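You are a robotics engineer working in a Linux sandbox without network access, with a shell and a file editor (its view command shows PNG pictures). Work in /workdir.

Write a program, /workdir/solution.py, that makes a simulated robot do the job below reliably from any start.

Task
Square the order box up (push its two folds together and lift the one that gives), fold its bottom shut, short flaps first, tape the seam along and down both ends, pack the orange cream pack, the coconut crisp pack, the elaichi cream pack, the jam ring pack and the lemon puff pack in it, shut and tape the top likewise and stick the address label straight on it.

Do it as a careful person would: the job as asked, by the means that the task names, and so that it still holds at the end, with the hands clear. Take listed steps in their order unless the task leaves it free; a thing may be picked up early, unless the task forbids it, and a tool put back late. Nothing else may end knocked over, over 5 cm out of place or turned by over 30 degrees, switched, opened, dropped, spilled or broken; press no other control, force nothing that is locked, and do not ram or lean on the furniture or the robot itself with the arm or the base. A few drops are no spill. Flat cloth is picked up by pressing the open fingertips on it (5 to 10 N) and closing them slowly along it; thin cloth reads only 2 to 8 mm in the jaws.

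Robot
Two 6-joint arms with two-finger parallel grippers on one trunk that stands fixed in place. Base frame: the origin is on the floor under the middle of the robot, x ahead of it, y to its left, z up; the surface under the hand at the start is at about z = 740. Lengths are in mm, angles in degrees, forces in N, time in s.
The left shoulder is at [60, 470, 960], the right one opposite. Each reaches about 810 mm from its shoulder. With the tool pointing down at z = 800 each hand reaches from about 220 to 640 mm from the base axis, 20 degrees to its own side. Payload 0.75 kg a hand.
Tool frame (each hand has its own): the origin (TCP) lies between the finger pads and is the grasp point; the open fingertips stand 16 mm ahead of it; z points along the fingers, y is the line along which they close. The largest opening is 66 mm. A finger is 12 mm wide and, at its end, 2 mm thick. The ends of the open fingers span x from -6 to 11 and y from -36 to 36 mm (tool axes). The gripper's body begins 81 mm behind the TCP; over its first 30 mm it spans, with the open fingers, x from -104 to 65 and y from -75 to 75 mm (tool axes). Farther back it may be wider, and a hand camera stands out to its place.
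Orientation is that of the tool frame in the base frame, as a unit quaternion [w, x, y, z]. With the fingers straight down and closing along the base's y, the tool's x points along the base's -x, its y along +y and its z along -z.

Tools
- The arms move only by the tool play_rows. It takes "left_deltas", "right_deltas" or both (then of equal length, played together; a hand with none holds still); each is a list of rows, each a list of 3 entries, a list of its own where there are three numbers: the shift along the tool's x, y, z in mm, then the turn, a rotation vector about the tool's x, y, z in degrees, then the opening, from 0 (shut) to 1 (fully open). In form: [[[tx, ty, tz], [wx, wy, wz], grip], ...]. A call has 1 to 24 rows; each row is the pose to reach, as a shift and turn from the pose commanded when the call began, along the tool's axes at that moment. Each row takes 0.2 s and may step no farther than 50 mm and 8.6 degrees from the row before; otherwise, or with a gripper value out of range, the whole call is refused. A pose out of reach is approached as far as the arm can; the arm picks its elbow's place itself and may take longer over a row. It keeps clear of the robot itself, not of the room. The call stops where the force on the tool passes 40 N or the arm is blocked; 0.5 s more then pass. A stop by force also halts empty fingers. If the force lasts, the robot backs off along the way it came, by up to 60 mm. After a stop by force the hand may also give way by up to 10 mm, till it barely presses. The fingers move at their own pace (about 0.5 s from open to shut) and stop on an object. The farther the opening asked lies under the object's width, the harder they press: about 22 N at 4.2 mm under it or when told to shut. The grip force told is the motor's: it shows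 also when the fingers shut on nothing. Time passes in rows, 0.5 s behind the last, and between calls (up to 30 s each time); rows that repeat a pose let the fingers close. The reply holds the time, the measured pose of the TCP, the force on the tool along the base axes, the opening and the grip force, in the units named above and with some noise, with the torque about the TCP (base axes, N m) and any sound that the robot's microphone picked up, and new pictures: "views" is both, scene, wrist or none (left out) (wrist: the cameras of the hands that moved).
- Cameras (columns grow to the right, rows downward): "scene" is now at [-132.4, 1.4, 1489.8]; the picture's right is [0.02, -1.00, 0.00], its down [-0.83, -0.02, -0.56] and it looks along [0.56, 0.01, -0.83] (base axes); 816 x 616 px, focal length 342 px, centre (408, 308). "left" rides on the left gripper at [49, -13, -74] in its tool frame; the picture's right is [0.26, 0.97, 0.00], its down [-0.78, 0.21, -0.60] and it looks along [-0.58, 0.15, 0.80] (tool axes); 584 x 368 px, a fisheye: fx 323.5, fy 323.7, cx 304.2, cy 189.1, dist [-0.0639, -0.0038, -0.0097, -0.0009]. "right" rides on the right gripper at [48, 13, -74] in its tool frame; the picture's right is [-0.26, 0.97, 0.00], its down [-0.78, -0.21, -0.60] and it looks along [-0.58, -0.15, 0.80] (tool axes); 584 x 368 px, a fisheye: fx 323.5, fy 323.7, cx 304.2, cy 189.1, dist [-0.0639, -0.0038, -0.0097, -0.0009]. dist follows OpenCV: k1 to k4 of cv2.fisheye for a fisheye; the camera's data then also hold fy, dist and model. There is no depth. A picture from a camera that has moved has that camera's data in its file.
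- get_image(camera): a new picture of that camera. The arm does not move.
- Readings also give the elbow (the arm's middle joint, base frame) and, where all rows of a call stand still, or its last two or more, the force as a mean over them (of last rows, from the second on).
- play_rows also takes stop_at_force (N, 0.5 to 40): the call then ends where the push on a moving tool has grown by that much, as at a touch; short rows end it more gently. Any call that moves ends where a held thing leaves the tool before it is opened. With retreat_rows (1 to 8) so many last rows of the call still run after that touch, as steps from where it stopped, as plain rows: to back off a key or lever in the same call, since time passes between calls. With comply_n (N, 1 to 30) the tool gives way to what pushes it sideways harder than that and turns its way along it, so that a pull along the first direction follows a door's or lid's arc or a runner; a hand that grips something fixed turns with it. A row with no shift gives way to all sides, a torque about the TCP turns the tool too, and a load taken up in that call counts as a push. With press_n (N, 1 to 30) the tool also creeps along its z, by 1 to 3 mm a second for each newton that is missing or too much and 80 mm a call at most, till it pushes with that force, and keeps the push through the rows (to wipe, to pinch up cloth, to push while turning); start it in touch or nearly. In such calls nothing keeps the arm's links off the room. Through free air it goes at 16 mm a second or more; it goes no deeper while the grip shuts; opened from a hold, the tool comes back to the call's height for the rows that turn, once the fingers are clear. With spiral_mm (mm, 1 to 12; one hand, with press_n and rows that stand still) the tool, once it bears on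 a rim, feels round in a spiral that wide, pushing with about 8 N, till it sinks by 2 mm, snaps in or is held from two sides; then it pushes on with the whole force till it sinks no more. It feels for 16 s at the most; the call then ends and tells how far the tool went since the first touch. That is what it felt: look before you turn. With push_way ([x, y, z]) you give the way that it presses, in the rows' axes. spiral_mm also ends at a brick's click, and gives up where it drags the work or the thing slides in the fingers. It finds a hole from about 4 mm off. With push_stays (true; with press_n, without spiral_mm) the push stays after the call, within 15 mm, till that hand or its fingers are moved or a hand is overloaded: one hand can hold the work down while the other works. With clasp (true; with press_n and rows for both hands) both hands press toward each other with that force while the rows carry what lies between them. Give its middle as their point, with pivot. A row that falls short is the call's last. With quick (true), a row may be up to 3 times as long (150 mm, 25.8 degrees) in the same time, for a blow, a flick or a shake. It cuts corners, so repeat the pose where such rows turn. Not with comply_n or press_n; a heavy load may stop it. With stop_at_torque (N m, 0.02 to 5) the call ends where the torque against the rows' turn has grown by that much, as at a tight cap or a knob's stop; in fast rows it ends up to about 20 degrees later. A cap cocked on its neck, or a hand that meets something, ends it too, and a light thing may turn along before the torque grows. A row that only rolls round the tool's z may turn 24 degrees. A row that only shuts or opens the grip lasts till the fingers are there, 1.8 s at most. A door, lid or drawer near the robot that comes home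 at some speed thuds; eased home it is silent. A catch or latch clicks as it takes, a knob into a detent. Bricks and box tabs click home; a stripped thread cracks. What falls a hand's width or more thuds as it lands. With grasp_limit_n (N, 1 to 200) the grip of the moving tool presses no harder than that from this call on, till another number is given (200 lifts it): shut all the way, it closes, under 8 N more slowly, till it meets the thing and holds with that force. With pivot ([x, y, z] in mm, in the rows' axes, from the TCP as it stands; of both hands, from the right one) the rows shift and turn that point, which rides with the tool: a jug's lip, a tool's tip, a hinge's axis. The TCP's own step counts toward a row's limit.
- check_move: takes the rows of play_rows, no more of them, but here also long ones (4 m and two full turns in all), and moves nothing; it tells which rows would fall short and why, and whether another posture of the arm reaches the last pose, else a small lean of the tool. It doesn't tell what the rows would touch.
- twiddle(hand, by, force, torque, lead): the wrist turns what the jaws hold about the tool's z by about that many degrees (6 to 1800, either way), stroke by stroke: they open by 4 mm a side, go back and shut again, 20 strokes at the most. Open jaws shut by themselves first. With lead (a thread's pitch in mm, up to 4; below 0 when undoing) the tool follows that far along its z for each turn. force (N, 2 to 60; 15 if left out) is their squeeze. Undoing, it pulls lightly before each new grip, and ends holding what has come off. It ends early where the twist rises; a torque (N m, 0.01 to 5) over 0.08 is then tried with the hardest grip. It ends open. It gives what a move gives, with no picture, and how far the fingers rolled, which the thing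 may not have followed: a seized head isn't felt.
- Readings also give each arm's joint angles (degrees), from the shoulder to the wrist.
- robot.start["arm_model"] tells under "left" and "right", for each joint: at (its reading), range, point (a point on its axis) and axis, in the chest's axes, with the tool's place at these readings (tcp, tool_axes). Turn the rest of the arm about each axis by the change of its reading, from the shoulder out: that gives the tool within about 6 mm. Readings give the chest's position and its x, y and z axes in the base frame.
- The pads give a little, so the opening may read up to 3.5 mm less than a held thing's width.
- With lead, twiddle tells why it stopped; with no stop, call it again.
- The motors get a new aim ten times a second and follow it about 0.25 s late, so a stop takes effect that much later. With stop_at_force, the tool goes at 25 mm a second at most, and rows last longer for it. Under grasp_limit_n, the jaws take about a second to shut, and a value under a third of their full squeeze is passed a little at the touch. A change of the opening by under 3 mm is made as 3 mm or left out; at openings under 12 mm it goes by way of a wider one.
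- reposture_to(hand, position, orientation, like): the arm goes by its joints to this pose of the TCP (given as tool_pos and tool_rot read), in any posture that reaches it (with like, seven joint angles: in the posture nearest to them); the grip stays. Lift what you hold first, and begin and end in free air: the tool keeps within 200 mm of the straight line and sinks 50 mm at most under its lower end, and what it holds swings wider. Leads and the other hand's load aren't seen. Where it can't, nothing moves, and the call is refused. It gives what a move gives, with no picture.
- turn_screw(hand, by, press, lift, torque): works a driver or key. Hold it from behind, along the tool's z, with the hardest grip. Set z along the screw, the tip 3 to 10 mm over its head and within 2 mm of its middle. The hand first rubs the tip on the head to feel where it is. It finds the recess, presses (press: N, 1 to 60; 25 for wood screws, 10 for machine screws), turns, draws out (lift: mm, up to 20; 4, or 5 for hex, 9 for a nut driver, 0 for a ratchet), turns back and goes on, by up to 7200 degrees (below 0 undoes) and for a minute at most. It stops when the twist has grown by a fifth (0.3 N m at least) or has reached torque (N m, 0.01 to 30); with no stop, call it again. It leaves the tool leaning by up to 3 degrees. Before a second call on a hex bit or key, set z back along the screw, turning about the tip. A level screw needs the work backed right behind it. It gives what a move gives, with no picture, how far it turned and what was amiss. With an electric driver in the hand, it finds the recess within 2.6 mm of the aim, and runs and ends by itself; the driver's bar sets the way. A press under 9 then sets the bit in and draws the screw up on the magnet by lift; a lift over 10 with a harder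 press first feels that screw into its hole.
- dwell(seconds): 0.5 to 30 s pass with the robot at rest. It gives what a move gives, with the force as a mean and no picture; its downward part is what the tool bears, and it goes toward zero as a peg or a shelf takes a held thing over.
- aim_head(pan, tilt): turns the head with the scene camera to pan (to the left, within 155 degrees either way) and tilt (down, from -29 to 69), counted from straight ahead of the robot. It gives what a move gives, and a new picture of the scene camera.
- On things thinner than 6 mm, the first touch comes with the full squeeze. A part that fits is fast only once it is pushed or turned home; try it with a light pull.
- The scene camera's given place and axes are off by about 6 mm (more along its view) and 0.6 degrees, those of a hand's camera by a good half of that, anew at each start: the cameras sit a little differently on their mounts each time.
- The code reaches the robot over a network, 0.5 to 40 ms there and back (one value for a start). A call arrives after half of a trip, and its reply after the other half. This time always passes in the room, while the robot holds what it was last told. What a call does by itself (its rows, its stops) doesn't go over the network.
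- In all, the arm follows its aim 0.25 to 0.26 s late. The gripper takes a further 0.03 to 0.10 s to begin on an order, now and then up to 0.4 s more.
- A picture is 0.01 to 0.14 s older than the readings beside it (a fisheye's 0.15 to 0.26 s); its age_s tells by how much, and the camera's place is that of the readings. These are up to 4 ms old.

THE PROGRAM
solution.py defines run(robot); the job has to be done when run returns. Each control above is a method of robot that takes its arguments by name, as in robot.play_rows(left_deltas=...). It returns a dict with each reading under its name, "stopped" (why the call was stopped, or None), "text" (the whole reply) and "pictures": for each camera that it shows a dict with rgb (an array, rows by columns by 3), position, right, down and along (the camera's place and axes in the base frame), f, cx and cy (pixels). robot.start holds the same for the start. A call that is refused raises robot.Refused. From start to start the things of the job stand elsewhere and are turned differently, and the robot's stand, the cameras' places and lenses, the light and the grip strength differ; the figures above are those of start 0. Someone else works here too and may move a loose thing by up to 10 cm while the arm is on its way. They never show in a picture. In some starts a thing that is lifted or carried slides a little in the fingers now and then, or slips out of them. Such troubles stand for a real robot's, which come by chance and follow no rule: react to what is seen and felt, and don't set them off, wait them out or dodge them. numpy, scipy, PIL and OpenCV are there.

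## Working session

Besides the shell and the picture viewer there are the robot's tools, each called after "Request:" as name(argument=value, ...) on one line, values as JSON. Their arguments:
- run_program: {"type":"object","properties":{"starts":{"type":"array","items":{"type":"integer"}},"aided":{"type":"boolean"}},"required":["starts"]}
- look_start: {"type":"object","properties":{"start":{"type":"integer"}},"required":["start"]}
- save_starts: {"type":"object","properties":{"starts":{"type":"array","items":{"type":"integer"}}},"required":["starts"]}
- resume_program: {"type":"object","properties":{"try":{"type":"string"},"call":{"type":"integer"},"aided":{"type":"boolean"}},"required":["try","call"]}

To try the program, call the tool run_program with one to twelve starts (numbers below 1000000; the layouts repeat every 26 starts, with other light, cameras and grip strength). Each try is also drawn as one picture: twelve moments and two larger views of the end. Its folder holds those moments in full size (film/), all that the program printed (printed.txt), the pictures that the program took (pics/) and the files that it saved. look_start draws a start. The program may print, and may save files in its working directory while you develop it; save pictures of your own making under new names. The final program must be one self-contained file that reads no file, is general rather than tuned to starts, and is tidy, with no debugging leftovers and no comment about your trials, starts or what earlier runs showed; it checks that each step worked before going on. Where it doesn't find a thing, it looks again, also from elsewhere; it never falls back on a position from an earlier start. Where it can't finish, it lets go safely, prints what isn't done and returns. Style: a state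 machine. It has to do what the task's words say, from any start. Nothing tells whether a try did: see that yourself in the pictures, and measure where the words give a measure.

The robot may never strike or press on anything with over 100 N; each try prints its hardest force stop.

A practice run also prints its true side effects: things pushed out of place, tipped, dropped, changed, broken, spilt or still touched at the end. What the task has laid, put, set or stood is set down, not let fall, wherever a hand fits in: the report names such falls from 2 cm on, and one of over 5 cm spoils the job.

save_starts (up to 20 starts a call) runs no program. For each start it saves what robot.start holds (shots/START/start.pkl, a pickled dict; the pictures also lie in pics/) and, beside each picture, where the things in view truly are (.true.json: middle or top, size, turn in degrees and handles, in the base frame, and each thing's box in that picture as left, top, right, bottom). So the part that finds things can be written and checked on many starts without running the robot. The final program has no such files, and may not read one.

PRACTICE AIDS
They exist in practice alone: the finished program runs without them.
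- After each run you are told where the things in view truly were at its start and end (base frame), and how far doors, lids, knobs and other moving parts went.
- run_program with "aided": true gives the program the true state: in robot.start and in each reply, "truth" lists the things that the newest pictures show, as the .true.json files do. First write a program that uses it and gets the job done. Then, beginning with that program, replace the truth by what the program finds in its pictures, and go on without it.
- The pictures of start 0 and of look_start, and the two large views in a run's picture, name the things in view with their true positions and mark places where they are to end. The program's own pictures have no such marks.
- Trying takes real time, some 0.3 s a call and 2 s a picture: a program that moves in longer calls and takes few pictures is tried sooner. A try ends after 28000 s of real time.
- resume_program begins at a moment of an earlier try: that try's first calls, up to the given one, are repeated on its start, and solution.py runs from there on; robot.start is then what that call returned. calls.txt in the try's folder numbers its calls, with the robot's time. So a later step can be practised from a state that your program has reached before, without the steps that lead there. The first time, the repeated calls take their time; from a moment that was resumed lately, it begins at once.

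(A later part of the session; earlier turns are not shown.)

```bash
cd /workdir; cat dry2.py; cat tap.py; cat mk.sh o.sh c.sh build.sh
```

```text
"""kinematic dry run of the whole job with stubbed vision: python dry2.py start [noise seed]"""
import sys,os,json,traceback; sys.path.insert(0,'/workdir')
from tap import *
import tap,lib
tap.DRY[0]=True
S=int(sys.argv[1]); NOISE=float(sys.argv[2]) if len(sys.argv)>2 else 0; rnd=np.random.default_rng(int(sys.argv[3]) if len(sys.argv)>3 else S)
st=pickle.load(open(f'/workdir/shots/{S}/start.pkl','rb'))
import glob
T={}
for f in glob.glob(f'/workdir/shots/{S}/**/*.true.json',recursive=True):
    j=json.load(open(f)); j=j if isinstance(j,list) else j.get('things',j)
    T.update({t['name']:t for t in j})
def cen(t): return np.array(t.get('centre') or t.get('middle') or t.get('top'),float)
def stack(): return [t.name for t in traceback.extract_stack()]
class Fake:
    class Refused(Exception): pass
    def __init__(s):
        s.r={k:v for k,v in st.items() if k!='pictures'}; s.r['stopped']=None; s.start=dict(s.r); s.t=0
        s.arms={n:Arm(n,s.start) for n in('left','right')}; s.aim={n:a.aim for n,a in s.arms.items()}; s.q={n:a.motors for n,a in s.arms.items()}; s.low={}; s.w={'left':0,'right':0}
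    def check(s):
        b=tap.JOB[0].body; P={a.name:outline(a,s.q[a.name]) for a in b.arms}
        A=np.vstack([p for p,_ in P.values()]); r=np.concatenate([r for _,r in P.values()])
        vals=[('hands',(cdist(P['left'][0],P['right'][0])-P['left'][1][:,None]-P['right'][1]).min()),('table',(A[:,2]-r).min()-740),('stand',(FURNITURE[1].distance(A)-r).min()),('pitch',min(abs(q[4]) for q in s.q.values())),('room',min(joint_room(q) for q in s.q.values())),('torqueL',-abs(b.left.torque(s.q['left'])[1])*10),('torque',-abs(b.right.torque(s.q['right'])[1])*10)]
        vals+=[(k,(bl.distance(A)-r).min()) for k,bl in b.blocks.items() if k in('feeder','leaflet')]
        st_=[n for n in stack() if n in STATES][-1:]
        for k,v in vals:
            k=(k,)+tuple(st_)
            if v<s.low.get(k,(1e9,))[0]: s.low[k]=(round(float(v)),where(),[I(chain(a.shoulder,s.q[a.name])[0]) for a in b.arms])
    def put(s,name,p,R,near):
        a=getattr(tap.JOB[0],name); qs=postures(a.shoulder,p,R)
        if not qs: say('OUT OF REACH',name,I(p),where()); return
        q=min(qs,key=lambda q:np.abs(q-near).sum()); s.q[name]=q
        q=q+SAG+SAG_PER_NM*a.torque(q); p,R=chain(a.shoulder,q)[:2]
        s.r[name+'_joint angles']=np.insert(q*a.signs,2,0).tolist(); s.r[name+'_tool_pos']=p.tolist(); s.r[name+'_tool_rot']=to_quat(R)
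    def reply(s,**k): s.r['time']=s.t; return dict(s.r,**k)
    def play_rows(s,**k):
        Q={}; K=stack()
        for name in s.arms:
            rows=k.get(name+'_deltas')
            if not rows: continue
            p0,R0=s.aim[name]; last=(p0,R0); n=len(rows)
            for t,w,g in rows:
                p,R=p0+R0@t,R0@turn(w); d=turn_of(last[1].T@R)
                if np.linalg.norm(p-last[0])>50 or np.linalg.norm(d)>8.6: raise s.Refused(f'step {np.linalg.norm(p-last[0]):.0f} mm {np.linalg.norm(d):.1f} deg')
                last=(p,R); s.put(name,p,R,s.q[name]); Q.setdefault(name,[]).append(s.q[name])
            s.aim[name]=last
            w=22 if 'take_gun' in K else 46 if 'take_pack' in K else 3 if 'carry_box' in K else s.w[name]
            s.w[name]=w if 66*g<w else 0; s.r[name+'_opening']=max(66*g,s.w[name])
        for i in range(0,n,2):
            for name in Q: s.q[name]=Q[name][i]
            s.check()
        s.t+=n*.2+.5; return s.reply(heard='rip') if 'roll_tape' in K else s.reply()
    def reposture_to(s,hand,position,orientation,like):
        s.aim[hand]=(np.array(position),from_quat(orientation)); s.put(hand,*s.aim[hand],np.array(like)[[0,1,3,4,5,6]]*s.arms[hand].signs); s.t+=3; s.check(); return s.reply()
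    def dwell(s,seconds): s.t+=seconds; return s.reply()
    def aim_head(s,**k): return s.reply()
    def get_image(s,camera):
        return s.reply(pictures={camera:dict(rgb=np.zeros((4,4,3),np.uint8),position=[0,0,1500],right=[0,-1,0],down=[-1,0,0],along=[0,0,-1],f=330,cx=292,cy=184)})
def thing(k): return next(t for n,t in T.items() if n==k)
moved=[None]
class E:
    def __init__(s,v): s.view=v
    def search(s,box,*a):
        job=tap.JOB[0]; K=stack()
        if 'survey' in K:
            t=thing('order box'); return replace(box,x=cen(t)[0],y=cen(t)[1],yaw=t['yaw']%180)
        key=(box.roll,box.shear,box.bottom,box.top,round(box.x),round(box.y))
        if 'approach' not in K and box is job.box and key!=moved[0]:
            box=replace(box,x=box.x+rnd.uniform(-1,1)*8*NOISE,y=box.y+rnd.uniform(-1,1)*8*NOISE,yaw=box.yaw+rnd.uniform(-1,1)*3*NOISE)
            moved[0]=(box.roll,box.shear,box.bottom,box.top,round(box.x),round(box.y))
        return box
    def rate(s,b): j=tap.JOB[0].box; return -abs(b.roll-j.roll)-abs(b.shear-j.shear)
    def clarity(s,b): return .2
    def settle(s,b): return b
    def fit_flaps(s,b,*a): return b
    def fit_shear(s,b,a): return b
lib.EdgeMap=E
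lib.white_balance=lambda v:np.ones(3); lib.calibrate=lambda *a:None
def _fl(v,*a):
    j=tap.JOB[0]
    if a: return Place(j.box.lid+j.box.level_axes[1]*-46+rnd.uniform(-10,10,3)*(1,1,0),j.box.yaw+2)
    return None if j.right.holds=='label' else Place(cen(thing('address label'))*(1,1,0)+Z*LABEL_LEVEL,wrap(thing('address label')['yaw'],90))
lib.find_label=_fl
g=dict(centre=[rnd.uniform(409,474),rnd.uniform(-343,-290),769],yaw=rnd.uniform(-25,25))
T.setdefault('order box',dict(centre=[476,193,742],yaw=-80))
lib.find_gun=lambda v:tap.JOB[0].gun or Place(cen(g)*(1,1,0)+Z*GUN_LEVEL,g['yaw'])
lib.find_pack=lambda v,name,*a:Place(cen(thing(name))*(1,1,0)+Z*PACK_LEVEL,thing(name)['yaw'])
lib.fit_place=lambda v,sh,p,*a:(p,.9); lib.taped=lambda v,s,a:np.ones(len(s),bool)
class Sil:
    def __init__(s,*a): pass
    def fit(s,pose,steps): return np.zeros(len(steps)),.9
lib.Silhouette=Sil; lib.find_roller=lambda v,p:np.array([rnd.uniform(-2,6),rnd.uniform(0,20)])
if os.path.exists('/workdir/drystub.py'): exec(open('/workdir/drystub.py').read())
os.makedirs(f'/workdir/tmp/dry{S}',exist_ok=True); os.chdir(f'/workdir/tmp/dry{S}')
f=Fake(); job=dev(f,troubles=int(os.environ.get('TR',0)))
out=open('out.txt').read().splitlines()
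print('\n'.join(l[:200] for l in out if not l.startswith('    ') or os.environ.get('V') or 'File' in l) if not os.environ.get('Q') else '\n'.join(l[:200] for l in out if '!!' in l or 'END' in l or 'Error' in l or 'OUT OF' in l))
lim=dict(hands=15,table=0,stand=15,pitch=6,room=4,torque=-100,torqueL=-100,feeder=8,leaflet=15)
for k,v in f.low.items():
    if v[0]<lim[k[0]]: print('LOW',k,v)
"""development tap around the robot: log, pictures, truth, snapshots"""
import os,sys,pickle,builtins,time
os.environ.setdefault('OMP_NUM_THREADS','1')
from lib import *
np.set_printoptions(precision=1,suppress=True,linewidth=220)
_out=[None]
def say(*a):
    builtins.print(*a,file=_out[0] or sys.stdout,flush=True)
class Tap:
    def __init__(s,robot,n=0):
        _out[0]=open('out.txt','w'); s.robot=robot; s.Refused=robot.Refused; s.start=robot.start; s.n=n; s.truth={}; s.now={}; s.log=open('log.pkl','wb'); s.take('start',{},robot.start)
    def take(s,name,k,r):
        if r.get('truth'): s.now={t['name'].replace('order box ',''):t for t in r['truth']}; s.truth.update(s.now)
        for c,d in (r.get('pictures') or {}).items():
            os.makedirs('p',exist_ok=True); cv2.imwrite(f'p/{s.n:03d}_{c}.png',d['rgb'][...,::-1])
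        s.reply=r; s.t=r.get('time',getattr(s,'t',0) if 't' in s.__dict__ else 0)
        rr={a:b for a,b in r.items() if a not in('pictures','text')}; rr['pictures']={c:{a:b for a,b in d.items() if a!='rgb'} for c,d in (r.get('pictures') or {}).items()}
        pickle.dump(dict(n=s.n,name=name,k=k,r=rr),s.log); s.log.flush()
    def __getattr__(s,name):
        def f(**k):
            try: r=getattr(s.robot,name)(**k)
            except s.Refused as e: say('REFUSED',name,e,I(k.get('like',[]))); raise
            s.n+=1; s.take(name,k,r); return r
        return f
def readlog(run):
    f=open(f'/workdir/runs/{run}/log.pkl','rb'); L=[]
    while True:
        try: L.append(pickle.load(f))
        except EOFError: return L
SHOWQ=[False]
def I(v): return '('+' '.join(str(int(round(x))) for x in v)+')'
def armstr(a):
    p,R=a.pose; return f'{a.name[0].upper()}{I(p)} lag{I(a.lag)} push{I(a.felt)} F{I(a.force)} o{a.opening:.0f}'+(f' q{I(a.q)}' if SHOWQ[0] else '')
def extra(r):
    return {k:v for k,v in r.items() if k not in('text','pictures','truth','time','stopped','taken','arm_model') and not k.startswith(('left_','right_','chest','head')) and 'joints allow' not in k and 'stops so' not in k} or ''
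VERB=[True]
_calls=[None]
def note(*a):
    if _calls[0] is None: _calls[0]=open('calls.log','w')
    builtins.print(*a,file=_calls[0],flush=True)
def where():
    import traceback
    return '/'.join(f'{t.name}:{t.lineno}' for t in traceback.extract_stack() if t.filename.endswith('lib.py') and t.name not in('run','move','go','both','_play','call','travel','reach','swing','<listcomp>','grip'))[-70:]
JOB=[None]
def tbox(job):
    try:
        b,e=truth_box(job.body.robot.now,job.box); return (bs(b) if b else '')+(f' e{e:.0f}' if 5<e<99 else '')+(f" tilt{job.body.robot.now['order box']['tilt']:.0f}" if 'order box' in job.body.robot.now and b and b.roll==90 else '')
    except Exception as x: return 'box?'
def tthing(job,key):
    for n,t in job.body.robot.now.items():
        if key in n and 'tray' not in n and 'feeder' not in n: return f"{I(t.get('centre') or t.get('middle') or t.get('top'))} yaw{t.get('yaw',0):.1f} tilt{t.get('tilt',0):.0f}"
    return '?'
def troller(job):
    """the true roller in the true box's frame (along, across, over the lid)"""
    try:
        T=job.body.robot.now; g=[t for n,t in T.items() if 'gun' in n][0]; b=truth_box(T,job.box)[0]; c=np.array(g['centre']); h=np.array(g['handles'][0])
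        A=job.right.pose[1]@gun_in_hand(*job.gun_seat)[1]; want=unit(h-c); have=A@unit(vec(-93,-17.5,0)); A=turn(np.degrees(np.cross(have,want)))@A
        return 'TR'+I((c+A@ROLLER-b.lid)@turn(Z*b.yaw))+f' box({b.x:.0f} {b.y:.0f} {b.yaw:.0f})'
    except Exception as x: return 'TR?'
def tseat(job):
    try:
        g=[t for n,t in job.body.robot.now.items() if 'gun' in n][0]; c=np.array(g['centre']); h=np.array(g['handles'][0]); p,R=job.right.pose; A=R@gun_in_hand(35,0,0,0)[1]
        for _ in range(3): A=turn(np.degrees(np.cross(A@unit(vec(-93,-17.5,0)),unit(h-c))))@A
        u=(R.T@A)[:,0]; return I([np.degrees(np.arctan2(u[2],-u[0])),*(A.T@(c-p)-GUN_GRASP)])+f'tw{np.degrees(np.arcsin(u[1])):.0f}'
    except Exception: return '?'
def save_job(job,state):
    t=job.body.robot; e=job.__dict__.pop('edges',None); job.body.robot=None; os.makedirs('snap',exist_ok=True)
    pickle.dump((job,state),open(f'snap/{t.n}.pkl','wb')); job.body.robot=t; job.edges=e
class Halt(BaseException): pass
UNTIL=[None]; MAXTROUBLE=[99]
STATES=[]
def _wrap():
    import lib,functools
    play,swing,look=Body._play,Body.swing,Body.look
    def _play(s,plans):
        try: play(s,plans)
        finally: note(s.robot.n,where(),' | '.join(armstr(a) for a in plans),(s.robot.reply['stopped'] or '')[:90],extra(s.robot.reply),(troller(JOB[0]) if JOB[0].right.holds=='gun' else tbox(JOB[0])) if JOB[0] and s.robot.now else '')
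    def _swing(s,arm,q,*a,**k):
        try: swing(s,arm,q,*a,**k)
        finally: note(s.robot.n,where(),'swing',arm.name[0].upper()+I(arm.pose[0]),'q'+I(arm.q),(s.robot.reply['stopped'] or '')[:90],extra(s.robot.reply))
    def _look(s,arm=None):
        v=look(s,arm); v.n=s.robot.n; d={k:x for k,x in v.__dict__.items() if k not in('rgb','arm')}; d['name']=arm.name if arm else 'scene'; d['truth']=s.robot.now
        os.makedirs('p',exist_ok=True)
        if JOB[0]: d['box']=JOB[0].box
        pickle.dump(d,open(f'p/{v.n:03d}_{d["name"]}.pkl','wb')); note(v.n,where(),'look',d['name'])
        return v
    Body._play,Body.swing,Body.look=_play,_swing,_look
    lib.print=lambda *a:(say('  !!',JOB[0].body.robot.n,*a),builtins.print(*a))
    def after(name,text):
        f=getattr(Job,name)
        @functools.wraps(f)
        def g(s,*a,**k):
            r=f(s,*a,**k); say('   ',s.body.robot.n,name,text(s,r,*a)); return r
        setattr(Job,name,g)
    fp=lib.fit_place
    def fit_place(view,shape,place,*a):
        r=fp(view,shape,place,*a)
        if JOB[0] and getattr(view,'arm',None) and not DRY[0]: say('     ',JOB[0].body.robot.n,'fit',shape[0][0],I(r[0].p),f'{r[0].yaw:.0f} share {r[1]:.2f} off',I((r[0].p-place.p)@place.axes))
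        return r
    lib.fit_place=fit_place
    after('see_box',lambda s,r,*a:f'{bs(s.box)} c{s.edges.clarity(s.box):.2f} T{tbox(s)}' if not DRY[0] else '')
    after('come_to_long_flap',lambda s,r,*a:f'{bs(s.box)} T{tbox(s)}')
    after('see_shear',lambda s,r,*a:f'{bs(s.box)}')
    after('see_gun',lambda s,r:f'{I(s.gun.p)} {s.gun.yaw:.1f} T{tthing(s,"gun")}')
    after('see_pack',lambda s,r,n:f'{n} {I(r.p)} {r.yaw:.1f} T{tthing(s,n)}')
    after('see_gun_in_hand',lambda s,r:f'seat{s.gun_seat} T{tseat(s)} {I((s.right.pose[0]+s.right.pose[1]@s.right.contact-s.box.lid)@turn(Z*s.box.yaw))} {troller(s)}')
    after('gun_sag',lambda s,r,*a:f'{r:.0f} T{tseat(s)}')
    after('see_roller',lambda s,r:f'seat{s.gun_seat} T{tseat(s)} {I((s.right.pose[0]+s.right.pose[1]@s.right.contact-s.box.lid)@turn(Z*s.box.yaw))} {troller(s)}')
    after('roll_tape',lambda s,r,*a:f'{I(a[-1])} {r} rips {s.body.heard.count("rip")} {s.body.heard.count("snap")*"SNAP"} {armstr(s.right)} {troller(s)}')
    for name in Job.STATES if hasattr(Job,'STATES') else [n for n,f in vars(Job).items() if callable(f) and f.__code__.co_firstlineno>=Job.survey.__code__.co_firstlineno and f.__code__.co_argcount==1 and ('return self.' in __import__('inspect').getsource(f) or n=='return_gun') and not n.startswith('see_')]:
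        def make(f,name):
            @functools.wraps(f)
            def g(s):
                key=(name,len(s.to_do)); s.tries[key]-=1; save_job(s,name); s.tries[key]+=1
                say(f'== {s.body.robot.n} {name} try{s.attempt} t={s.body.robot.t:.0f} real={time.time()-T0:.0f}',tbox(s) if s.body.robot.now else '')
                if UNTIL[0] and UNTIL[0](s,name): raise Halt
                try: return f(s)
                except Trouble as e:
                    import traceback
                    say('  !! at','/'.join(f'{t.name}:{t.lineno}' for t in traceback.extract_tb(e.__traceback__) if t.filename.endswith('lib.py')))
                    MAXTROUBLE[0]-=1
                    if MAXTROUBLE[0]<0: say('  !!',s.body.robot.n,e); raise Halt
                    raise
            return g
        setattr(Job,name,make(getattr(Job,name),name)); STATES.append(name)
DRY=[False]; T0=time.time()
_wrap()
def dev(robot,run=None,n=0,until=None,troubles=99,state=None,before=None):
    """runs the job, from a snapshot if one is named"""
    if run:
        job,name=pickle.load(open(f'/workdir/runs/{run}/snap/{n}.pkl','rb')); job.body.robot=Tap(robot,n)
    else: job,name=Job(Tap(robot)),None
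    if not hasattr(job,'bare'): job.bare=[up_first_end, onto_seam, along_seam, down_last_end]
    JOB[0]=job; MAXTROUBLE[0]=troubles
    UNTIL[0]=(lambda s,name:name==until) if isinstance(until,str) else until
    name=state or name
    try:
        if before: before(job)
        job.run(name and getattr(job,name))
    except Halt:
        say('HALT',job.body.robot.n)
        if not DRY[0]: job.body.look()
    except Exception:
        import traceback; say(traceback.format_exc()[-1500:])
    say('END',job.body.robot.n,f't={job.body.robot.t:.0f} real={time.time()-T0:.0f}')
    return job
def loadview(f):
    f=f[:-4] if f[-4]=='.' else f
    v=View.__new__(View); v.__dict__.update(pickle.load(open(f+'.pkl','rb'))); v.rgb=cv2.imread(f+'.png')[...,::-1].copy(); v.arm=None; return v
def angles(b):
    T=b.robot.now
    say('   ANG',' '.join(f"{''.join(w[0] for w in n.split())}={t['now']:.3g}" for n,t in sorted(T.items()) if 'now' in t),'| box',*[T.get('order box',{}).get(k) for k in('centre','yaw','tilt')])
def tell(b,*names):
    for n,t in b.robot.now.items():
        if any(k in n for k in names): say('   T',n,{k:v for k,v in t.items() if k not in('name','box','moves','shut_open')})
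def save(f,im): cv2.imwrite(f,np.ascontiguousarray(im[...,::-1]))
def tip(p,R,g=None,f=None): return (p-TIP*R[:,2],R,g,f)
def lookpose(arm,target,direction,dist,up=Z):
    s=-arm.side; cam=vec(48.5,13*s,-74); al=unit([-0.58,-0.15*s,0.8]); dn=unit([-0.78,-0.21*s,-0.6])
    R=frame(direction,up)@frame(al,dn).T
    return np.array(target)-unit(direction)*dist-R@cam,R
def best(arm,p,R):
    qs=[q for q in postures(arm.shoulder,p,R) if joint_room(q)>4]
    if not qs: raise Trouble(f'no posture {p}')
    return max(qs,key=lambda q:q[4])
def ortho(v,o,ex,ey,xr,yr,s=2.0,grid=20):
    xs=np.arange(xr[0],xr[1],1/s); ys=np.arange(yr[0],yr[1],1/s)
    u=v.pixel(o+xs[None,:,None]*ex+ys[:,None,None]*ey).astype(np.float32); im=cv2.remap(v.rgb,u[...,0],u[...,1],cv2.INTER_CUBIC)
    if grid:
        gx=range(int(np.ceil(xr[0]/grid))*grid,int(xr[1]),grid); gy=range(int(np.ceil(yr[0]/grid))*grid,int(yr[1]),grid)
        for x in gx:
            for y in gy: cv2.circle(im,(int((x-xr[0])*s),int((y-yr[0])*s)),1,(0,255,255),-1)
            if x%(2*grid)==0: cv2.putText(im,str(x),(int((x-xr[0])*s)-8,10),0,0.35,(0,255,255),1)
        for y in gy:
            if y%(2*grid)==0: cv2.putText(im,str(y),(0,int((y-yr[0])*s)+4),0,0.35,(0,255,255),1)
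    return im
FRONT=[1]
def true_box(b,T=None):
    """centre and axes (length, width, height) of the squared box from the truth"""
    T=T or b.robot.now; P=[];Q=[]
    S={'front':vec(0,-1,0),'back':vec(0,1,0),'left':vec(1,0,0),'right':vec(-1,0,0)}
    for n,t in T.items():
        w=n.split(); c=t.get('centre') or t.get('middle')
        if n=='order box': w=['front','wall']
        if w[0] not in S or c is None: continue
        s=S[w[0]]; long=s[1]!=0; p=s*(92 if long else 132)
        if w[-1]=='flap':
            a=t['now']; u=Z*(1 if w[1]=='top' else -1); p=s*(90 if long else 130)+u*(53 if long else 49)+46*(u*cosd(a)-s*sind(a))+2*(s*cosd(a)+u*sind(a))
        P.append(p); Q.append(c)
        if n=='order box' and len([m for m in T if 'wall' in m or 'flap' in m])<4 and abs(c[2]-795)<20 and t['tilt']<5:
            u=turn(Z*t['yaw'])[:,0]*FRONT[0]; P+=[p+X*100,p-X*100,p+Z*50]; Q+=[np.array(c)+u*100,np.array(c)-u*100,np.array(c)+Z*50]
    P=np.array(P); Q=np.array(Q,float); u,_,vt=np.linalg.svd((Q-Q.mean(0)).T@(P-P.mean(0))); R=u@np.diag([1,1,np.linalg.det(u@vt)])@vt
    p=Q.mean(0)-R@P.mean(0); return p,R,np.abs(P@R.T+p-Q).max()
def boxstr(b):
    T=b.robot.now
    try: p,R,e=true_box(b); s=f'box{I(p)} l{heading(R[:,0]):.0f}/{np.degrees(np.arcsin(R[2,0])):.0f} w/{np.degrees(np.arcsin(R[2,1])):.0f} h/{np.degrees(np.arcsin(R[2,2])):.0f} e{e:.0f}'
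    except Exception as x: s='box?'
    return s+' '+' '.join(f"{''.join(w[0] for w in n.split())}={t['now']:.0f}" for n,t in sorted(T.items()) if 'now' in t and (abs(t['now'])>1.5) and n!='back wall')
def show(b,t='',*arms): say(b.robot.n,t,*[armstr(a) for a in arms],boxstr(b))
def truth_box(T,old=None):
    """Box record from a truth dict"""
    T={n.replace('order box ',''):t for n,t in T.items()}; N=('front','left','back','right')
    sh=[T[k]['now'] if k!='back wall' else 180-T[k]['now'] for k in('left wall','right wall','back wall') if k in T]
    fl={e:tuple(T.get(f'{n} {e} flap',{}).get('now',getattr(old,e)[i] if old else 0) for i,n in enumerate(N)) for e in('bottom','top')}
    sh=sh[0] if sh else (old.shear if old else 90); best=None
    for roll in(0,90,180,270):
        m=Box(0,0,0,roll,sh,**fl); P=[];Q=[]
        for i,n in enumerate(N):
            for k,j in((f'{n} wall' if i else 'order box',i),(f'{n} bottom flap',4+2*i),(f'{n} top flap',5+2*i)):
                if k in T: P.append(m.panels[j].mean(0)); Q.append(T[k].get('centre') or T[k]['middle'])
        if len(P)<2: return None,99
        P=np.array(P); Q=np.array(Q,float); a=(P-P.mean(0))[:,:2]@[1,1j]; c=(Q-Q.mean(0))[:,:2]@[1,1j]; yaw=np.degrees(np.angle((c*a.conj()).sum()))
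        R=turn(Z*yaw); t=Q.mean(0)-R@P.mean(0); e=np.abs(P@R.T+t*(1,1,0)-Q).max()
        if best is None or e<best[1]: best=(replace(m,x=t[0],y=t[1],yaw=yaw),e)
    return best
def bs(b): return f'[{b.x:.1f} {b.y:.1f} yaw{b.yaw:.1f} r{b.roll} s{b.shear:.0f} b{I(b.bottom)} t{I(b.top)}]' if b else 'None'
def draw_box(v,box,s=3,col=(0,255,255)):
    u=v.pixel(box.panels.reshape(-1,3)); a=np.maximum(u.min(0).astype(int)-15,0); c=u.max(0).astype(int)+15
    im=cv2.resize(v.rgb[a[1]:c[1],a[0]:c[0]],None,fx=s,fy=s,interpolation=cv2.INTER_CUBIC)
    for p in (v.pixel(box.edges(v.p).mean(1))-a+.5)*s-.5: cv2.circle(im,tuple(np.rint(p).astype(int).tolist()),1,col,-1)
    return im
def sheet(ims,cols,h,f='/workdir/tmp/m.png',names=None):
    ims=[cv2.resize(i,(int(i.shape[1]*h/i.shape[0]),h),interpolation=cv2.INTER_AREA) for i in ims]; w=max(i.shape[1] for i in ims); out=np.zeros((h*((len(ims)-1)//cols+1),w*cols,3),np.uint8)
    for k,i in enumerate(ims):
        out[k//cols*h:k//cols*h+h,k%cols*w:k%cols*w+i.shape[1]]=i
        if names: cv2.putText(out,str(names[k]),(k%cols*w+2,k//cols*h+12),0,.45,(255,255,0),1)
    save(f,out)
def view010(s):
    L=readlog(f'010_start{s}'); e=[e for e in L if e['n']==2][0]['r']; d=dict(e['pictures']['scene']); d['rgb']=cv2.imread(f'/workdir/runs/010_start{s}/p/002_scene.png')[...,::-1].copy()
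    v=View(d); v.truth={t['name']:t for t in e['truth']}; return v
def view010(s):
    d=pickle.load(open(f'/workdir/runs/010_start{s}/p/002_scene.pkl','rb')); d['rgb']=cv2.imread(f'/workdir/runs/010_start{s}/p/002_scene.png')[...,::-1].copy()
    v=View(d); v.arm=None; v.truth={t['name']:t for t in pickle.load(open(f'/workdir/runs/010_start{s}/log.pkl','rb'))[-1]['r']['truth']}; return v
def tgun(job):
    for n,t in job.body.robot.now.items():
        if 'gun' in n: return f"T{I(t['centre'])} h{I(t['handles'][0])} yaw{heading(np.subtract(t['centre'],t['handles'][0])):.0f} tilt{t.get('tilt')}"
    return 'T?'
def _wrap2():
    import lib
    ff=lib.fit_fallen_gun; lib._ff=ff
    def g(views,spot):
        p,R=ff(views,spot)
        if JOB[0]: say('   ',JOB[0].body.robot.n,'fallen gun',I(p),'h',I(p+R@HANDLE),f'yaw{heading(R[:,0]):.0f} tilt{np.degrees(np.arccos(R[2,2])):.0f}',tgun(JOB[0]))
        return p,R
    gp=Job.come_to_gun
    def gp2(s,*a):
        h=gp(s,*a); say('    pinch',h and (I(h.spot),h.side,h.slant,h.tilt,I(s.right.goal_q))); return h
    Job.come_to_gun=gp2
    lib.fit_fallen_gun=g
    fg=lib.find_gun
    def h(view,*a):
        r=fg(view,*a); say('   ',JOB[0].body.robot.n,'find_gun',r and f'{I(r.p)} {r.yaw:.0f}',tgun(JOB[0])) if JOB[0] and not DRY[0] else 0; return r
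    lib.find_gun=h
    fl=lib.find_label
    def k(view,*a):
        r=fl(view,*a); say('   ',JOB[0].body.robot.n,'find_label',r and f'{I(r.p)} {r.yaw:.1f}','T'+tthing(JOB[0],'label')) if JOB[0] and not DRY[0] else 0; return r
    lib.find_label=k
    bs_=Job.see_pack_closely
    def m(s,what,*a):
        r=bs_(s,what,*a); say('   ',s.body.robot.n,'closely',what,I(r.p),f'{r.yaw:.0f}','T'+tthing(s,what)); return r
    Job.see_pack_closely=m
_wrap2()
def inject(robot,chance,limit=1):
    """dev only: lets the held thing fall now and then. chance: {(holds, name in stack): probability a call}"""
    import traceback
    rnd=np.random.default_rng(int(os.getcwd().split('/')[-1].replace('_start',''))); left={k:limit for k in chance}
    swing,play=Body.swing,Body._play
    def due(arm):
        K=[t.name for t in traceback.extract_stack()]
        for k,p in chance.items():
            if arm.holds==k[0] and k[1] in K and left[k] and arm.opening>(12 if k[0]=='gun' else 39) and rnd.uniform()<p: left[k]-=1; return True
    def drop(s,arm):
        g=arm.grip; rows=[[[0,0,0],[0,0,0],v] for v in (min(1,(arm.opening+6)/66),)*3+(g,)*4]
        s.call('play_rows',**{arm.name+'_deltas':rows}); say('  !! DROP',s.robot.n,arm.holds,I(arm.pose[0]),where()); raise Trouble('dropped on purpose')
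    def _swing(s,arm,q,*a,**k):
        if due(arm): swing(s,arm,arm.goal_q+(q-arm.goal_q)*rnd.uniform(.1,1)); drop(s,arm)
        swing(s,arm,q,*a,**k)
    def _play(s,plans):
        arm=next(iter(plans))
        if len(plans)==1 and arm.holds=='pack' and due(arm): play(s,{arm:plans[arm][:1+rnd.integers(len(plans[arm]))]}); drop(s,arm)
        play(s,plans)
    Body.swing,Body._play=_swing,_play
    return rnd,left
#!/bin/bash
# mk.sh "args of dev()" -> writes the dev solution.py
./build.sh; printf 'import sys; sys.path.insert(0,"/workdir")\nfrom tap import *\n%b\ndef run(robot): dev(robot,%s)\n' "$2" "$1" > /workdir/solution.py
#!/bin/bash
# o.sh [run]: the dev log of a run
D=${1:+$(ls -d /workdir/runs/$1* | tail -1)}; D=${D:-$(ls -d /workdir/runs/* | tail -1)}; ln -sfn $D /workdir/last; echo $D; cut -c1-${W:-200} $D/out.txt | sed -E 's/ b\(0 0 0 0\)//g; s/ t\(0 0 0 0\)//g; s/ b\(90 90 90 90\)/ B/g; s/ t\(90 90 90 90\)/ T/g; s/ lag\([^)]*\)//g; s/ F\([^)]*\)//g' | tail -${N:-70}
#!/bin/bash
# c.sh from to: the call log of the last run
awk -v a=$1 -v b=$2 '$1>=a && $1<=b' /workdir/last/calls.log | grep -v "${X:- swing }" | sed -E 's/ b\(0 0 0 0\)//g; s/ t\(0 0 0 0\)//g; s/ b\(90 90 90 90\)/ B/g; s/ t\(90 90 90 90\)/ T/g; s/ F\([^)]*\)//g; s/^([0-9]+) [^ ]*\/([a-z_]+:[0-9]+) /\1 \2 /' | cut -c1-${W:-230}
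#!/bin/bash
cat /workdir/src/[a-z]_*.py > /workdir/lib.py
```

```bash
cd /workdir; cat src/e_box.py src/g_poses.py; cat drystub.py
```

```text
# ------------------------------------------------------------ seeing the box

UPRIGHT, LYING, BOTTOM_UP = 0, 90, 180
OPEN, SHUT = (0, 0, 0, 0), (90, 90, 90, 90)
FLAP = 91.0


@dataclass(frozen=True)
class Box:
    """The order box. Its axes are its length, front to back, and bottom to top.

    Walls and flaps are listed as front, left, back, right; a flap is open at 0 and shut at 90 degrees."""
    x: float
    y: float
    yaw: float
    roll: float = LYING
    shear: float = 90.0
    bottom: tuple = OPEN
    top: tuple = OPEN

    @cached_property
    def axes(self):
        return turn(Z * self.yaw) @ turn(X * self.roll)

    @cached_property
    def panels(self):
        """The four corners of each wall and each flap, with the box resting on the table."""
        side = vec(-cosd(self.shear), sind(self.shear), 0) * 180
        folds = [vec(-130, -90, 0), vec(130, -90, 0), vec(130, -90, 0) + side, vec(-130, -90, 0) + side]
        walls, flaps = [], []
        for i in range(4):
            out = np.cross(unit(folds[(i + 1) % 4] - folds[i]), Z)
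            a, b = folds[i] + 2 * out, folds[(i + 1) % 4] + 2 * out
            half = Z * (49 if i % 2 else 53)
            walls.append([a - half, b - half, b + half, a + half])
            for up, angle in ((-1, self.bottom[i]), (1, self.top[i])):
                reach = FLAP * (Z * up * cosd(angle) - out * sind(angle))
                flaps.append([a + up * half, a + up * half + reach, b + up * half + reach, b + up * half])
        corners = np.array(walls + flaps) @ self.axes.T
        return corners + vec(self.x, self.y, TABLE + 2 * (self.roll != BOTTOM_UP) - corners[..., 2].min())

    @property
    def centre(self):
        return self.panels[0].mean(0) + 92 * self.axes[:, 1]

    @property
    def level_axes(self):
        """The directions along and across the box on the table."""
        return turn(Z * self.yaw).T[:2]

    @property
    def end(self):
        """Which end is up."""
        return 'bottom' if self.roll == BOTTOM_UP else 'top'

    @property
    def flaps(self):
        """The angles of the upper flaps."""
        return getattr(self, self.end)

    @property
    def lid(self):
        """The middle of the upper face."""
        return self.centre + Z * (180 * sind(self.shear) - 87 if self.roll == LYING else 55)

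    @property
    def block(self):
        axes = turn(Z * self.yaw)
        corners = self.panels.reshape(-1, 3) @ axes
        return Block(axes @ (corners.min(0) + corners.max(0)) / 2, np.ptp(corners, axis=0) + 4, axes)

    @property
    def ajar(self):
        """The shapes of the box when its long flaps have sprung back, or one of them was missed."""
        return [replace(self, **{self.end: (front, 88, back, 88)}) for front, back in ((50, 50), (0, 50), (50, 0))]

    @property
    def site(self):
        return self.x, self.y, self.yaw

    def at(self, site, part=1.0):
        """The box after this part of the way to a site (x, y, yaw)."""
        return replace(self, x=self.x + (site[0] - self.x) * part, y=self.y + (site[1] - self.y) * part,
                       yaw=self.yaw + (site[2] - self.yaw) * part)

    def is_at(self, site, mm, degrees):
        return np.hypot(self.x - site[0], self.y - site[1]) < mm and abs(self.yaw - site[2]) < degrees

    def hides(self, eye, points):
        """Which points lie behind the card as seen from the eye."""
        origin = self.panels[:, 0]
        sides = self.panels[:, [1, 3]] - origin[:, None]
        sizes = np.linalg.norm(sides, axis=2)
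        normal = np.cross(sides[:, 0], sides[:, 1]) / sizes.prod(1)[:, None]
        rays = points - eye
        depth = ((origin - eye) * normal).sum(1) / (rays @ normal.T + 1e-9)
        hits = np.einsum('npk,psk->nps', eye + depth[..., None] * rays[:, None] - origin, sides) / sizes
        behind = np.abs(np.einsum('npk,pk->np', points[:, None] - origin, normal)) > 3
        return (behind & (depth < 1) & (depth > 0) & ((hits > 1) & (hits < sizes - 1)).all(2)).any(1)

    def edges(self, eye, pitch=10.0):
        """The ends of short pieces of the edges and creases that can be seen from the eye."""
        pieces = []
        for corners in self.panels:
            for a, b in zip(corners[:3], corners[1:]):
                marks = np.linspace(a, b, int(np.linalg.norm(b - a) / pitch) + 1)
                pieces.append(np.stack([marks[:-1], marks[1:]], 1))
        pieces = np.concatenate(pieces)
        return pieces[~self.hides(eye, pieces.mean(1))]

    def with_flap(self, i, angle):
        return replace(self, **{self.end: (*self.flaps[:i], angle, *self.flaps[i + 1:])})


def chroma(view):
    """Log brightness, warmth (red over blue) and redness (red over green) of each pixel."""
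    log = np.log(view.rgb.astype(np.float32) + 4)
    return log.mean(2), log[..., 0] - log[..., 2], log[..., 0] - log[..., 1]


class EdgeMap:
    """How clearly a picture shows an edge or a thin line, at each pixel and in each of 16 directions."""

    def __init__(self, view):
        self.view = view
        bright, warm, _ = chroma(view)
        rows, columns = np.mgrid[-10:11, -10:11].astype(np.float32)
        fine = []
        for angle in np.arange(16) * 180 / 16:
            along, across = columns * cosd(angle) + rows * sind(angle), rows * cosd(angle) - columns * sind(angle)
            bell = np.exp(-along ** 2 / 32 - across ** 2 / 2.4)
            step, line = bell * across, bell * (across ** 2 - (bell * across ** 2).sum() / bell.sum())
            energy = np.sqrt(sum((weight * cv2.filter2D(channel, -1, kernel / np.abs(kernel).sum())) ** 2
                                 for channel, kernel, weight in ((bright, step, 1), (bright, line, 1.3), (warm, step, 2))))
            strength = energy / (energy + 0.04)
            fine.append(strength - cv2.GaussianBlur(strength, (0, 0), 4))
        self.fine = np.array(fine)
        self.wide = np.array([cv2.GaussianBlur(cv2.dilate(layer, np.ones((3, 3))), (0, 0), 1.2) for layer in fine])

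    def outline(self, box, pitch=10.0):
        """A box's visible pieces of edge, and the pixels that each stands for; overlapping ones share them."""
        pieces = box.edges(self.view.p, pitch)
        ends = self.view.pixel(pieces)
        run, middle = ends[:, 1] - ends[:, 0], ends.mean(1)
        length = np.linalg.norm(run, axis=1) + 1e-6
        way, apart = run / length[:, None], middle[None] - middle[:, None]
        along = np.abs((apart * way[:, None]).sum(2))
        across = apart[..., 0] * way[:, None, 1] - apart[..., 1] * way[:, None, 0]
        overlap = np.clip((length + length[:, None]) / 2 - along, 0, np.minimum(length, length[:, None]))
        shared = (overlap * np.exp(-across ** 2 / 8) * (way @ way.T) ** 16).sum(1)
        return pieces, length ** 2 / shared

    def strength(self, pieces, maps):
        ends = self.view.pixel(pieces)
        run, middle = ends[..., 1, :] - ends[..., 0, :], ends.mean(-2)
        layer = np.rint(np.arctan2(run[..., 1], run[..., 0]) * 16 / np.pi) % 16
        return map_coordinates(maps, [layer, middle[..., 1], middle[..., 0]], order=1)

    def rate(self, box):
        pieces, weights = self.outline(box)
        return (self.strength(pieces, self.fine) - 0.06) @ weights

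    def clarity(self, box):
        pieces, weights = self.outline(box)
        return self.strength(pieces, self.fine) @ weights / weights.sum()

    def settle(self, box, reach=4.0):
        """Shifts and turns a box till its edges lie on those of the picture."""
        (pieces, weights), middle = self.outline(box), vec(box.x, box.y, 0)
        steps, best = lattice(*[(-1, 0, 1)] * 3) * (1, 1, 0.4), np.zeros(3)
        while reach > 0.2:
            tries = best + steps * reach
            turns = Rotation.from_rotvec(tries[:, 2:] * Z, degrees=True).as_matrix()
            moved = np.einsum('tij,nej->tnei', turns, pieces - middle) + (middle + tries * (1, 1, 0))[:, None, None]
            pick = (self.strength(moved, self.fine) @ weights).argmax()
            best, reach = tries[pick], reach * (0.5 if pick == 13 else 0.95)
        return replace(box, x=box.x + best[0], y=box.y + best[1], yaw=box.yaw + best[2])

    def search(self, box, reach, swing):
        """The best place for a box of this shape within a reach (mm) and a swing (degrees) of where it is given."""
        shifts = lattice(*[np.arange(-reach, reach + 1, 8)] * 2, [0])
        found = []
        for yaw in box.yaw + np.arange(-swing, swing + 1, 3):
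            pieces, weights = self.outline(replace(box, yaw=yaw), 30)
            scores = (self.strength(pieces + shifts[:, None, None], self.wide) - 0.1) @ weights
            found += [(scores[i], box.x + shifts[i, 0], box.y + shifts[i, 1], yaw) for i in scores.argsort()[-2:]]
        return max((self.settle(replace(box, x=x, y=y, yaw=yaw)) for _, x, y, yaw in sorted(found)[-5:]), key=self.rate)

    def fit_flaps(self, box, which, angles):
        for i in which:
            box = max((box.with_flap(i, angle) for angle in angles), key=self.rate)
        return box

    def fit_shear(self, box, angles):
        return max((replace(box, shear=angle) for angle in angles), key=self.rate)


# ------------------------------------------------------------- hand poses
# A pose is (position, axes, grip, push). "Along" is the box's length, towards its left end.

FREE = np.zeros(3)
HEEL, TOE = vec(-4, 0, 17), vec(8, 0, 17)               # the two corners of the fingertips
PAD = vec(2, 0, 17)


def lean(side, angle):
    """The way of fingers that point down from a hand leaning over to one side."""
    return -Z * cosd(angle) - unit(side) * sind(angle)


def touch(point, R, contact, grip=None, push=FREE):
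    """The pose that puts a point of the tool at a place."""
    return point - R @ contact, R, grip, push


def raised(pose, shift):
    return pose[0] + shift, pose[1], pose[2], FREE


def sweep(pose, keys, count=5):
    """Poses along straight stretches between lists of a pose function's arguments."""
    return [pose(*values) for one, other in zip(keys, keys[1:]) for values in np.linspace(one, other, count + 1)[1:]]


def on_folds(box, shear, force=0.0, gap=0.0):
    """The left fingertips standing on the table at one fold of the flat box, the right pushing and lifting the other."""
    along, across = box.level_axes
    fold, tilt = vec(box.x, box.y, TABLE) + 130 * along, np.interp(shear, (50, 90), (12, 46))
    chord = -along * (260 + 180 * cosd(shear)) + Z * 176 * (sind(shear) - sind(2))
    out, rise = along * (4 * sind(shear) + gap), Z * np.interp(shear, (20, 70), (4, -5))
    return (touch(fold + out + along * 12 * cosd(tilt), frame(lean(along, tilt), across), HEEL, 0.8,
                  along * (unit(chord) @ along) * force - Z * min(force, 3)),
            touch(fold + chord - out - 8 * along + rise, frame(-Z, -across), TIP * Z, 0.8, -unit(chord) * force))


def on_ridge(box, shear, force=0.0, gap=0.0, lift=0.0):
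    """The right hand astride the upper right edge of the lying box: one fingertip on top, the other against the wall."""
    along = box.level_axes[0]
    ridge = vec(box.x, box.y, TABLE + 8) - along * (134 + 180 * cosd(shear)) + Z * 180 * sind(shear)
    inset = 48 - 22 * np.tan(np.radians(max(shear, 58) - 90))
    return touch(ridge + along * (inset - gap) + Z * lift, frame(lean(-along, 25), along), PAD + 26.5 * Y, 0.8,
                 along * min(force, 2.5) * (shear < 105) - Z * force)


def on_flat(box, shear, force=0.0, lift=0.0):
    """Both hands pressing the lying box flat, to slide it."""
    along, top = box.level_axes[0], vec(box.x, box.y, TABLE + 7 + 180 * sind(shear) + lift)
    return [touch(top + along * spot, turn(Z * (box.yaw + twist)) @ frame(lean(X, 10), Y), HEEL, 0.8, -Z * force)
            for twist, spot in ((-45, 70), (180, -50 - 180 * cosd(shear)))]


def on_corners(box, force=0.0, gap=0.0, lift=0.0):
    """Both hands astride opposite upright edges of the shut box, to slide it."""
    along, across = box.level_axes
    corner, out = along * 134 - across * 94, unit(along - across)
    return [touch(box.lid + side * (corner + out * gap) + Z * lift, frame(lean(side * Y - X / 2, 8), np.cross(side * out, Z)),
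                  vec(13, 0, -8), 0.8, -side * out * force) for side in (1, -1)]


def on_flap_tops(box, grip, lift=0.0):
    """Both hands pinching the upright short flaps from above."""
    along, angles = box.level_axes[0], box.flaps[1::2]
    return [(box.centre + side * along * (132 - 76 * sind(angle)) + Z * (49 + 76 * cosd(angle) + lift),
             frame(lean(side * Y - X, max(6, lift / 3)), along), grip, FREE) for side, angle in zip((1, -1), angles)]


def on_ends(middle, yaw, roll, dip, force=0.0, gap=0.0):
    """Both hands clasping the end walls: the left with shut fingers as a pivot, the right with open ones."""
    along, across, _ = turn(Z * yaw).T
    return [touch(middle + side * along * (133 + gap),
                  turn(across * -side * dip) @ turn(along * roll) @ frame(-side * along, side * across), PAD,
                  float(side < 0), -side * along * force) for side in (1, -1)]


def on_short_flap(box, side, angle, force=0.0, radius=58.0, gap=0.0):
    """A hand folding the short flap at one end; it can bend the flap on into the box."""
    along, across = box.level_axes
    end = side * along
    normal = end * cosd(angle) + Z * sind(angle)
    early = np.clip(1 - angle / 60, 0, 1)
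    way = lean(end, 15 + 15 * early) if side > 0 else lean(end * (1 - 0.7 * early) + across * early, 15 + 10 * early)
    point = box.centre + end * 130 + Z * 49 + radius * (Z * cosd(angle) - end * sind(angle)) + normal * (4 + gap)
    return touch(point, frame(way, side * across), TOE + (PAD - TOE) * np.clip((angle - 65) / 25, 0, 1), 0.5, -normal * force)


def pinning_short_flap(box, angle, force=0.0, radius=58.0, gap=0.0):
    """The right hand folding its short flap with shut fingers, which leave room for a long flap."""
    along, across = box.level_axes
    normal = -along * cosd(angle) + Z * sind(angle)
    point = (box.centre - along * 130 + Z * 49 + radius * (Z * cosd(angle) + along * sind(angle)) + normal * (4 + gap)
             + across * np.interp(radius, (25, 58), (12, 0)))
    return touch(point, frame(lean(-along, 30 * (1 - angle / 90)), along), vec(2, 2, 17), 0, -normal * force)


def on_long_flap(box, side, angle, force=0.0, gap=0.0):
    """The left (side -1) or right (side 1) hand folding a long flap; the left ends astride the seam."""
    along, across = box.level_axes
    normal = side * across * cosd(angle) + Z * sind(angle)
    spot = 45 - side * np.interp(angle, (20, 45, 70, 85), (12, 20, 28, 30))
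    if side < 0:
        tilt = np.interp(angle, (0, 20, 45, 70, 85, 90), (0, 5, 20, 20, 12, 0))
        R = turn(along * tilt) @ turn(Z * (min(box.yaw, 130) - 25)) @ frame(lean(X, 35 - angle / 4.5), Y)
        contact = TOE + (HEEL - TOE) * np.clip(angle / 60, 0, 1) - 24 * Y
    else:
        R = frame(lean(across - along * 0.6, 45), along)
        contact = min((HEEL, TOE), key=lambda corner: normal @ R @ corner)
    point = (box.centre + along * spot + side * across * 90 + Z * 53
             + 70 * (Z * cosd(angle) - side * across * sind(angle)) + normal * (4 + gap))
    return touch(point, R, contact, 0.72 * (side < 0), -normal * force)


def on_long_flaps(box, *values):
    return [on_long_flap(box, side, *values) for side in (-1, 1)]


def beside_seam(box, force=0.0, gap=0.0):
    """The left hand holding the box by the far edge of its upper face."""
    along, across = box.level_axes
    R = frame(lean(along / 2 - across, 18), along + across / 2)
    return touch(box.lid + along * 75 - across * 80 + Z * (2 + gap), R, HEEL, 0.1, -Z * force)


def on_handle(gun):
    """The grasp of the gun's handle, aslant so that its end comes to rest against the hand."""
    ahead, aside, _ = gun.axes.T
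    return gun.p - gun.axes @ GUN_GRASP - 3 * ahead, frame(lean(-ahead, GUN_SLANT), aside)


def gun_in_hand(slant, *shift):
    """The held gun's position and axes in the tool frame, from its seat: its slant and its shift along its own axes."""
    axes = turn(Y * (slant + 180))
    return axes @ (GUN_GRASP + shift), axes


@dataclass(frozen=True)
class Pinch:
    """A hold from above on a spot of the gun, which can swing in it. The tool's y is to the gun's left (side 1) or right."""
    spot: np.ndarray
    yaw: float
    side: int
    slant: float
    tilt: float

    def at(self, point):
        ahead, left, _ = turn(Z * self.yaw).T
        return touch(point, turn(ahead * self.tilt) @ frame(lean(-ahead, self.slant), self.side * left), PINCH)[:2]

    def towards(self, other, part):
        return replace(self, **{name: getattr(self, name) * (1 - part) + getattr(other, name) * part for name in ('yaw', 'slant', 'tilt')})


def on_roll(arm, point, force=0.0):
    """Fingertips pressing on the roll of the lying gun, from a hand that leans back the more the farther away it is."""
    outwards = (point - arm.shoulder) * (1, 1, 0)
    way = lean(-outwards, np.interp(np.linalg.norm(outwards), (560, 750), (12, 48)))
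    return touch(point, frame(way, np.cross(Z, outwards)), TOE, 0.3, -Z * force)


def on_pack(point, way, grip=None, tilt=0.0):
    """The grasp of a pack whose length lies this way."""
    return touch(point, turn(way * tilt) @ frame(lean(way, 20), np.cross(way, Z)), PACK_GRASP, grip)


def in_box(box, spot, height, grip=None, twist=0.0):
    """The grasp of a pack that lies across the open box; the hand only just fits between the long walls."""
    along, across = box.level_axes
    return on_pack(vec(box.x, box.y, TABLE + height) + along * spot - across * 10, turn(Z * twist) @ across, grip)


def on_label(point, way, dip, grip=None):
    """The grasp of the label's edge, with one finger above it and one below."""
    return touch(point, frame(way * cosd(dip) - Z * sind(dip), Z), TIP * Z, grip)


def on_label_over(box, spot, height, grip=None):
    """The same grasp over the label's place on the lid."""
    along, across = box.level_axes
    return on_label(box.lid + along * spot + across * LABEL_OFF_SEAM + Z * height, along, 30, grip)


def on_stuck_label(box, spot, aside, force=0.0, gap=0.0):
    """Fingertips on the label's place, leaning so far that they slide."""
    along, across = box.level_axes
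    point = box.lid + along * spot + across * (LABEL_OFF_SEAM + aside) + Z * gap
    return touch(point, frame(lean(along, 28), across), HEEL, 0.3, -Z * force)


LABEL_OFF_SEAM = -46.0
GUN_GRASP, GUN_SLANT, GUN_SEAT = vec(54, 17.3, 10), 30.0, vec(33, 0, 0, 0)
PINCH_SPOTS = [vec(spot, *HANDLE[1:]) for spot in (-125, -100, -65)]
PINCH, PACK_GRASP = vec(2, 0, 9), vec(2, 0, 13)
Arm.felt=property(lambda s:s.push); Arm.lag=property(lambda s:np.zeros(3))
_fp=lib.find_pack
lib.find_pack=lambda v,name,*a,**k:Place(tap.JOB[0].box.centre,0) if 'pack_in_box' in stack() else _fp(v,name)
_rep=Fake.reply
Fake.reply=lambda s,**k:_rep(s,**({'heard':'rip rip'} if 'heard' in k else k))
```

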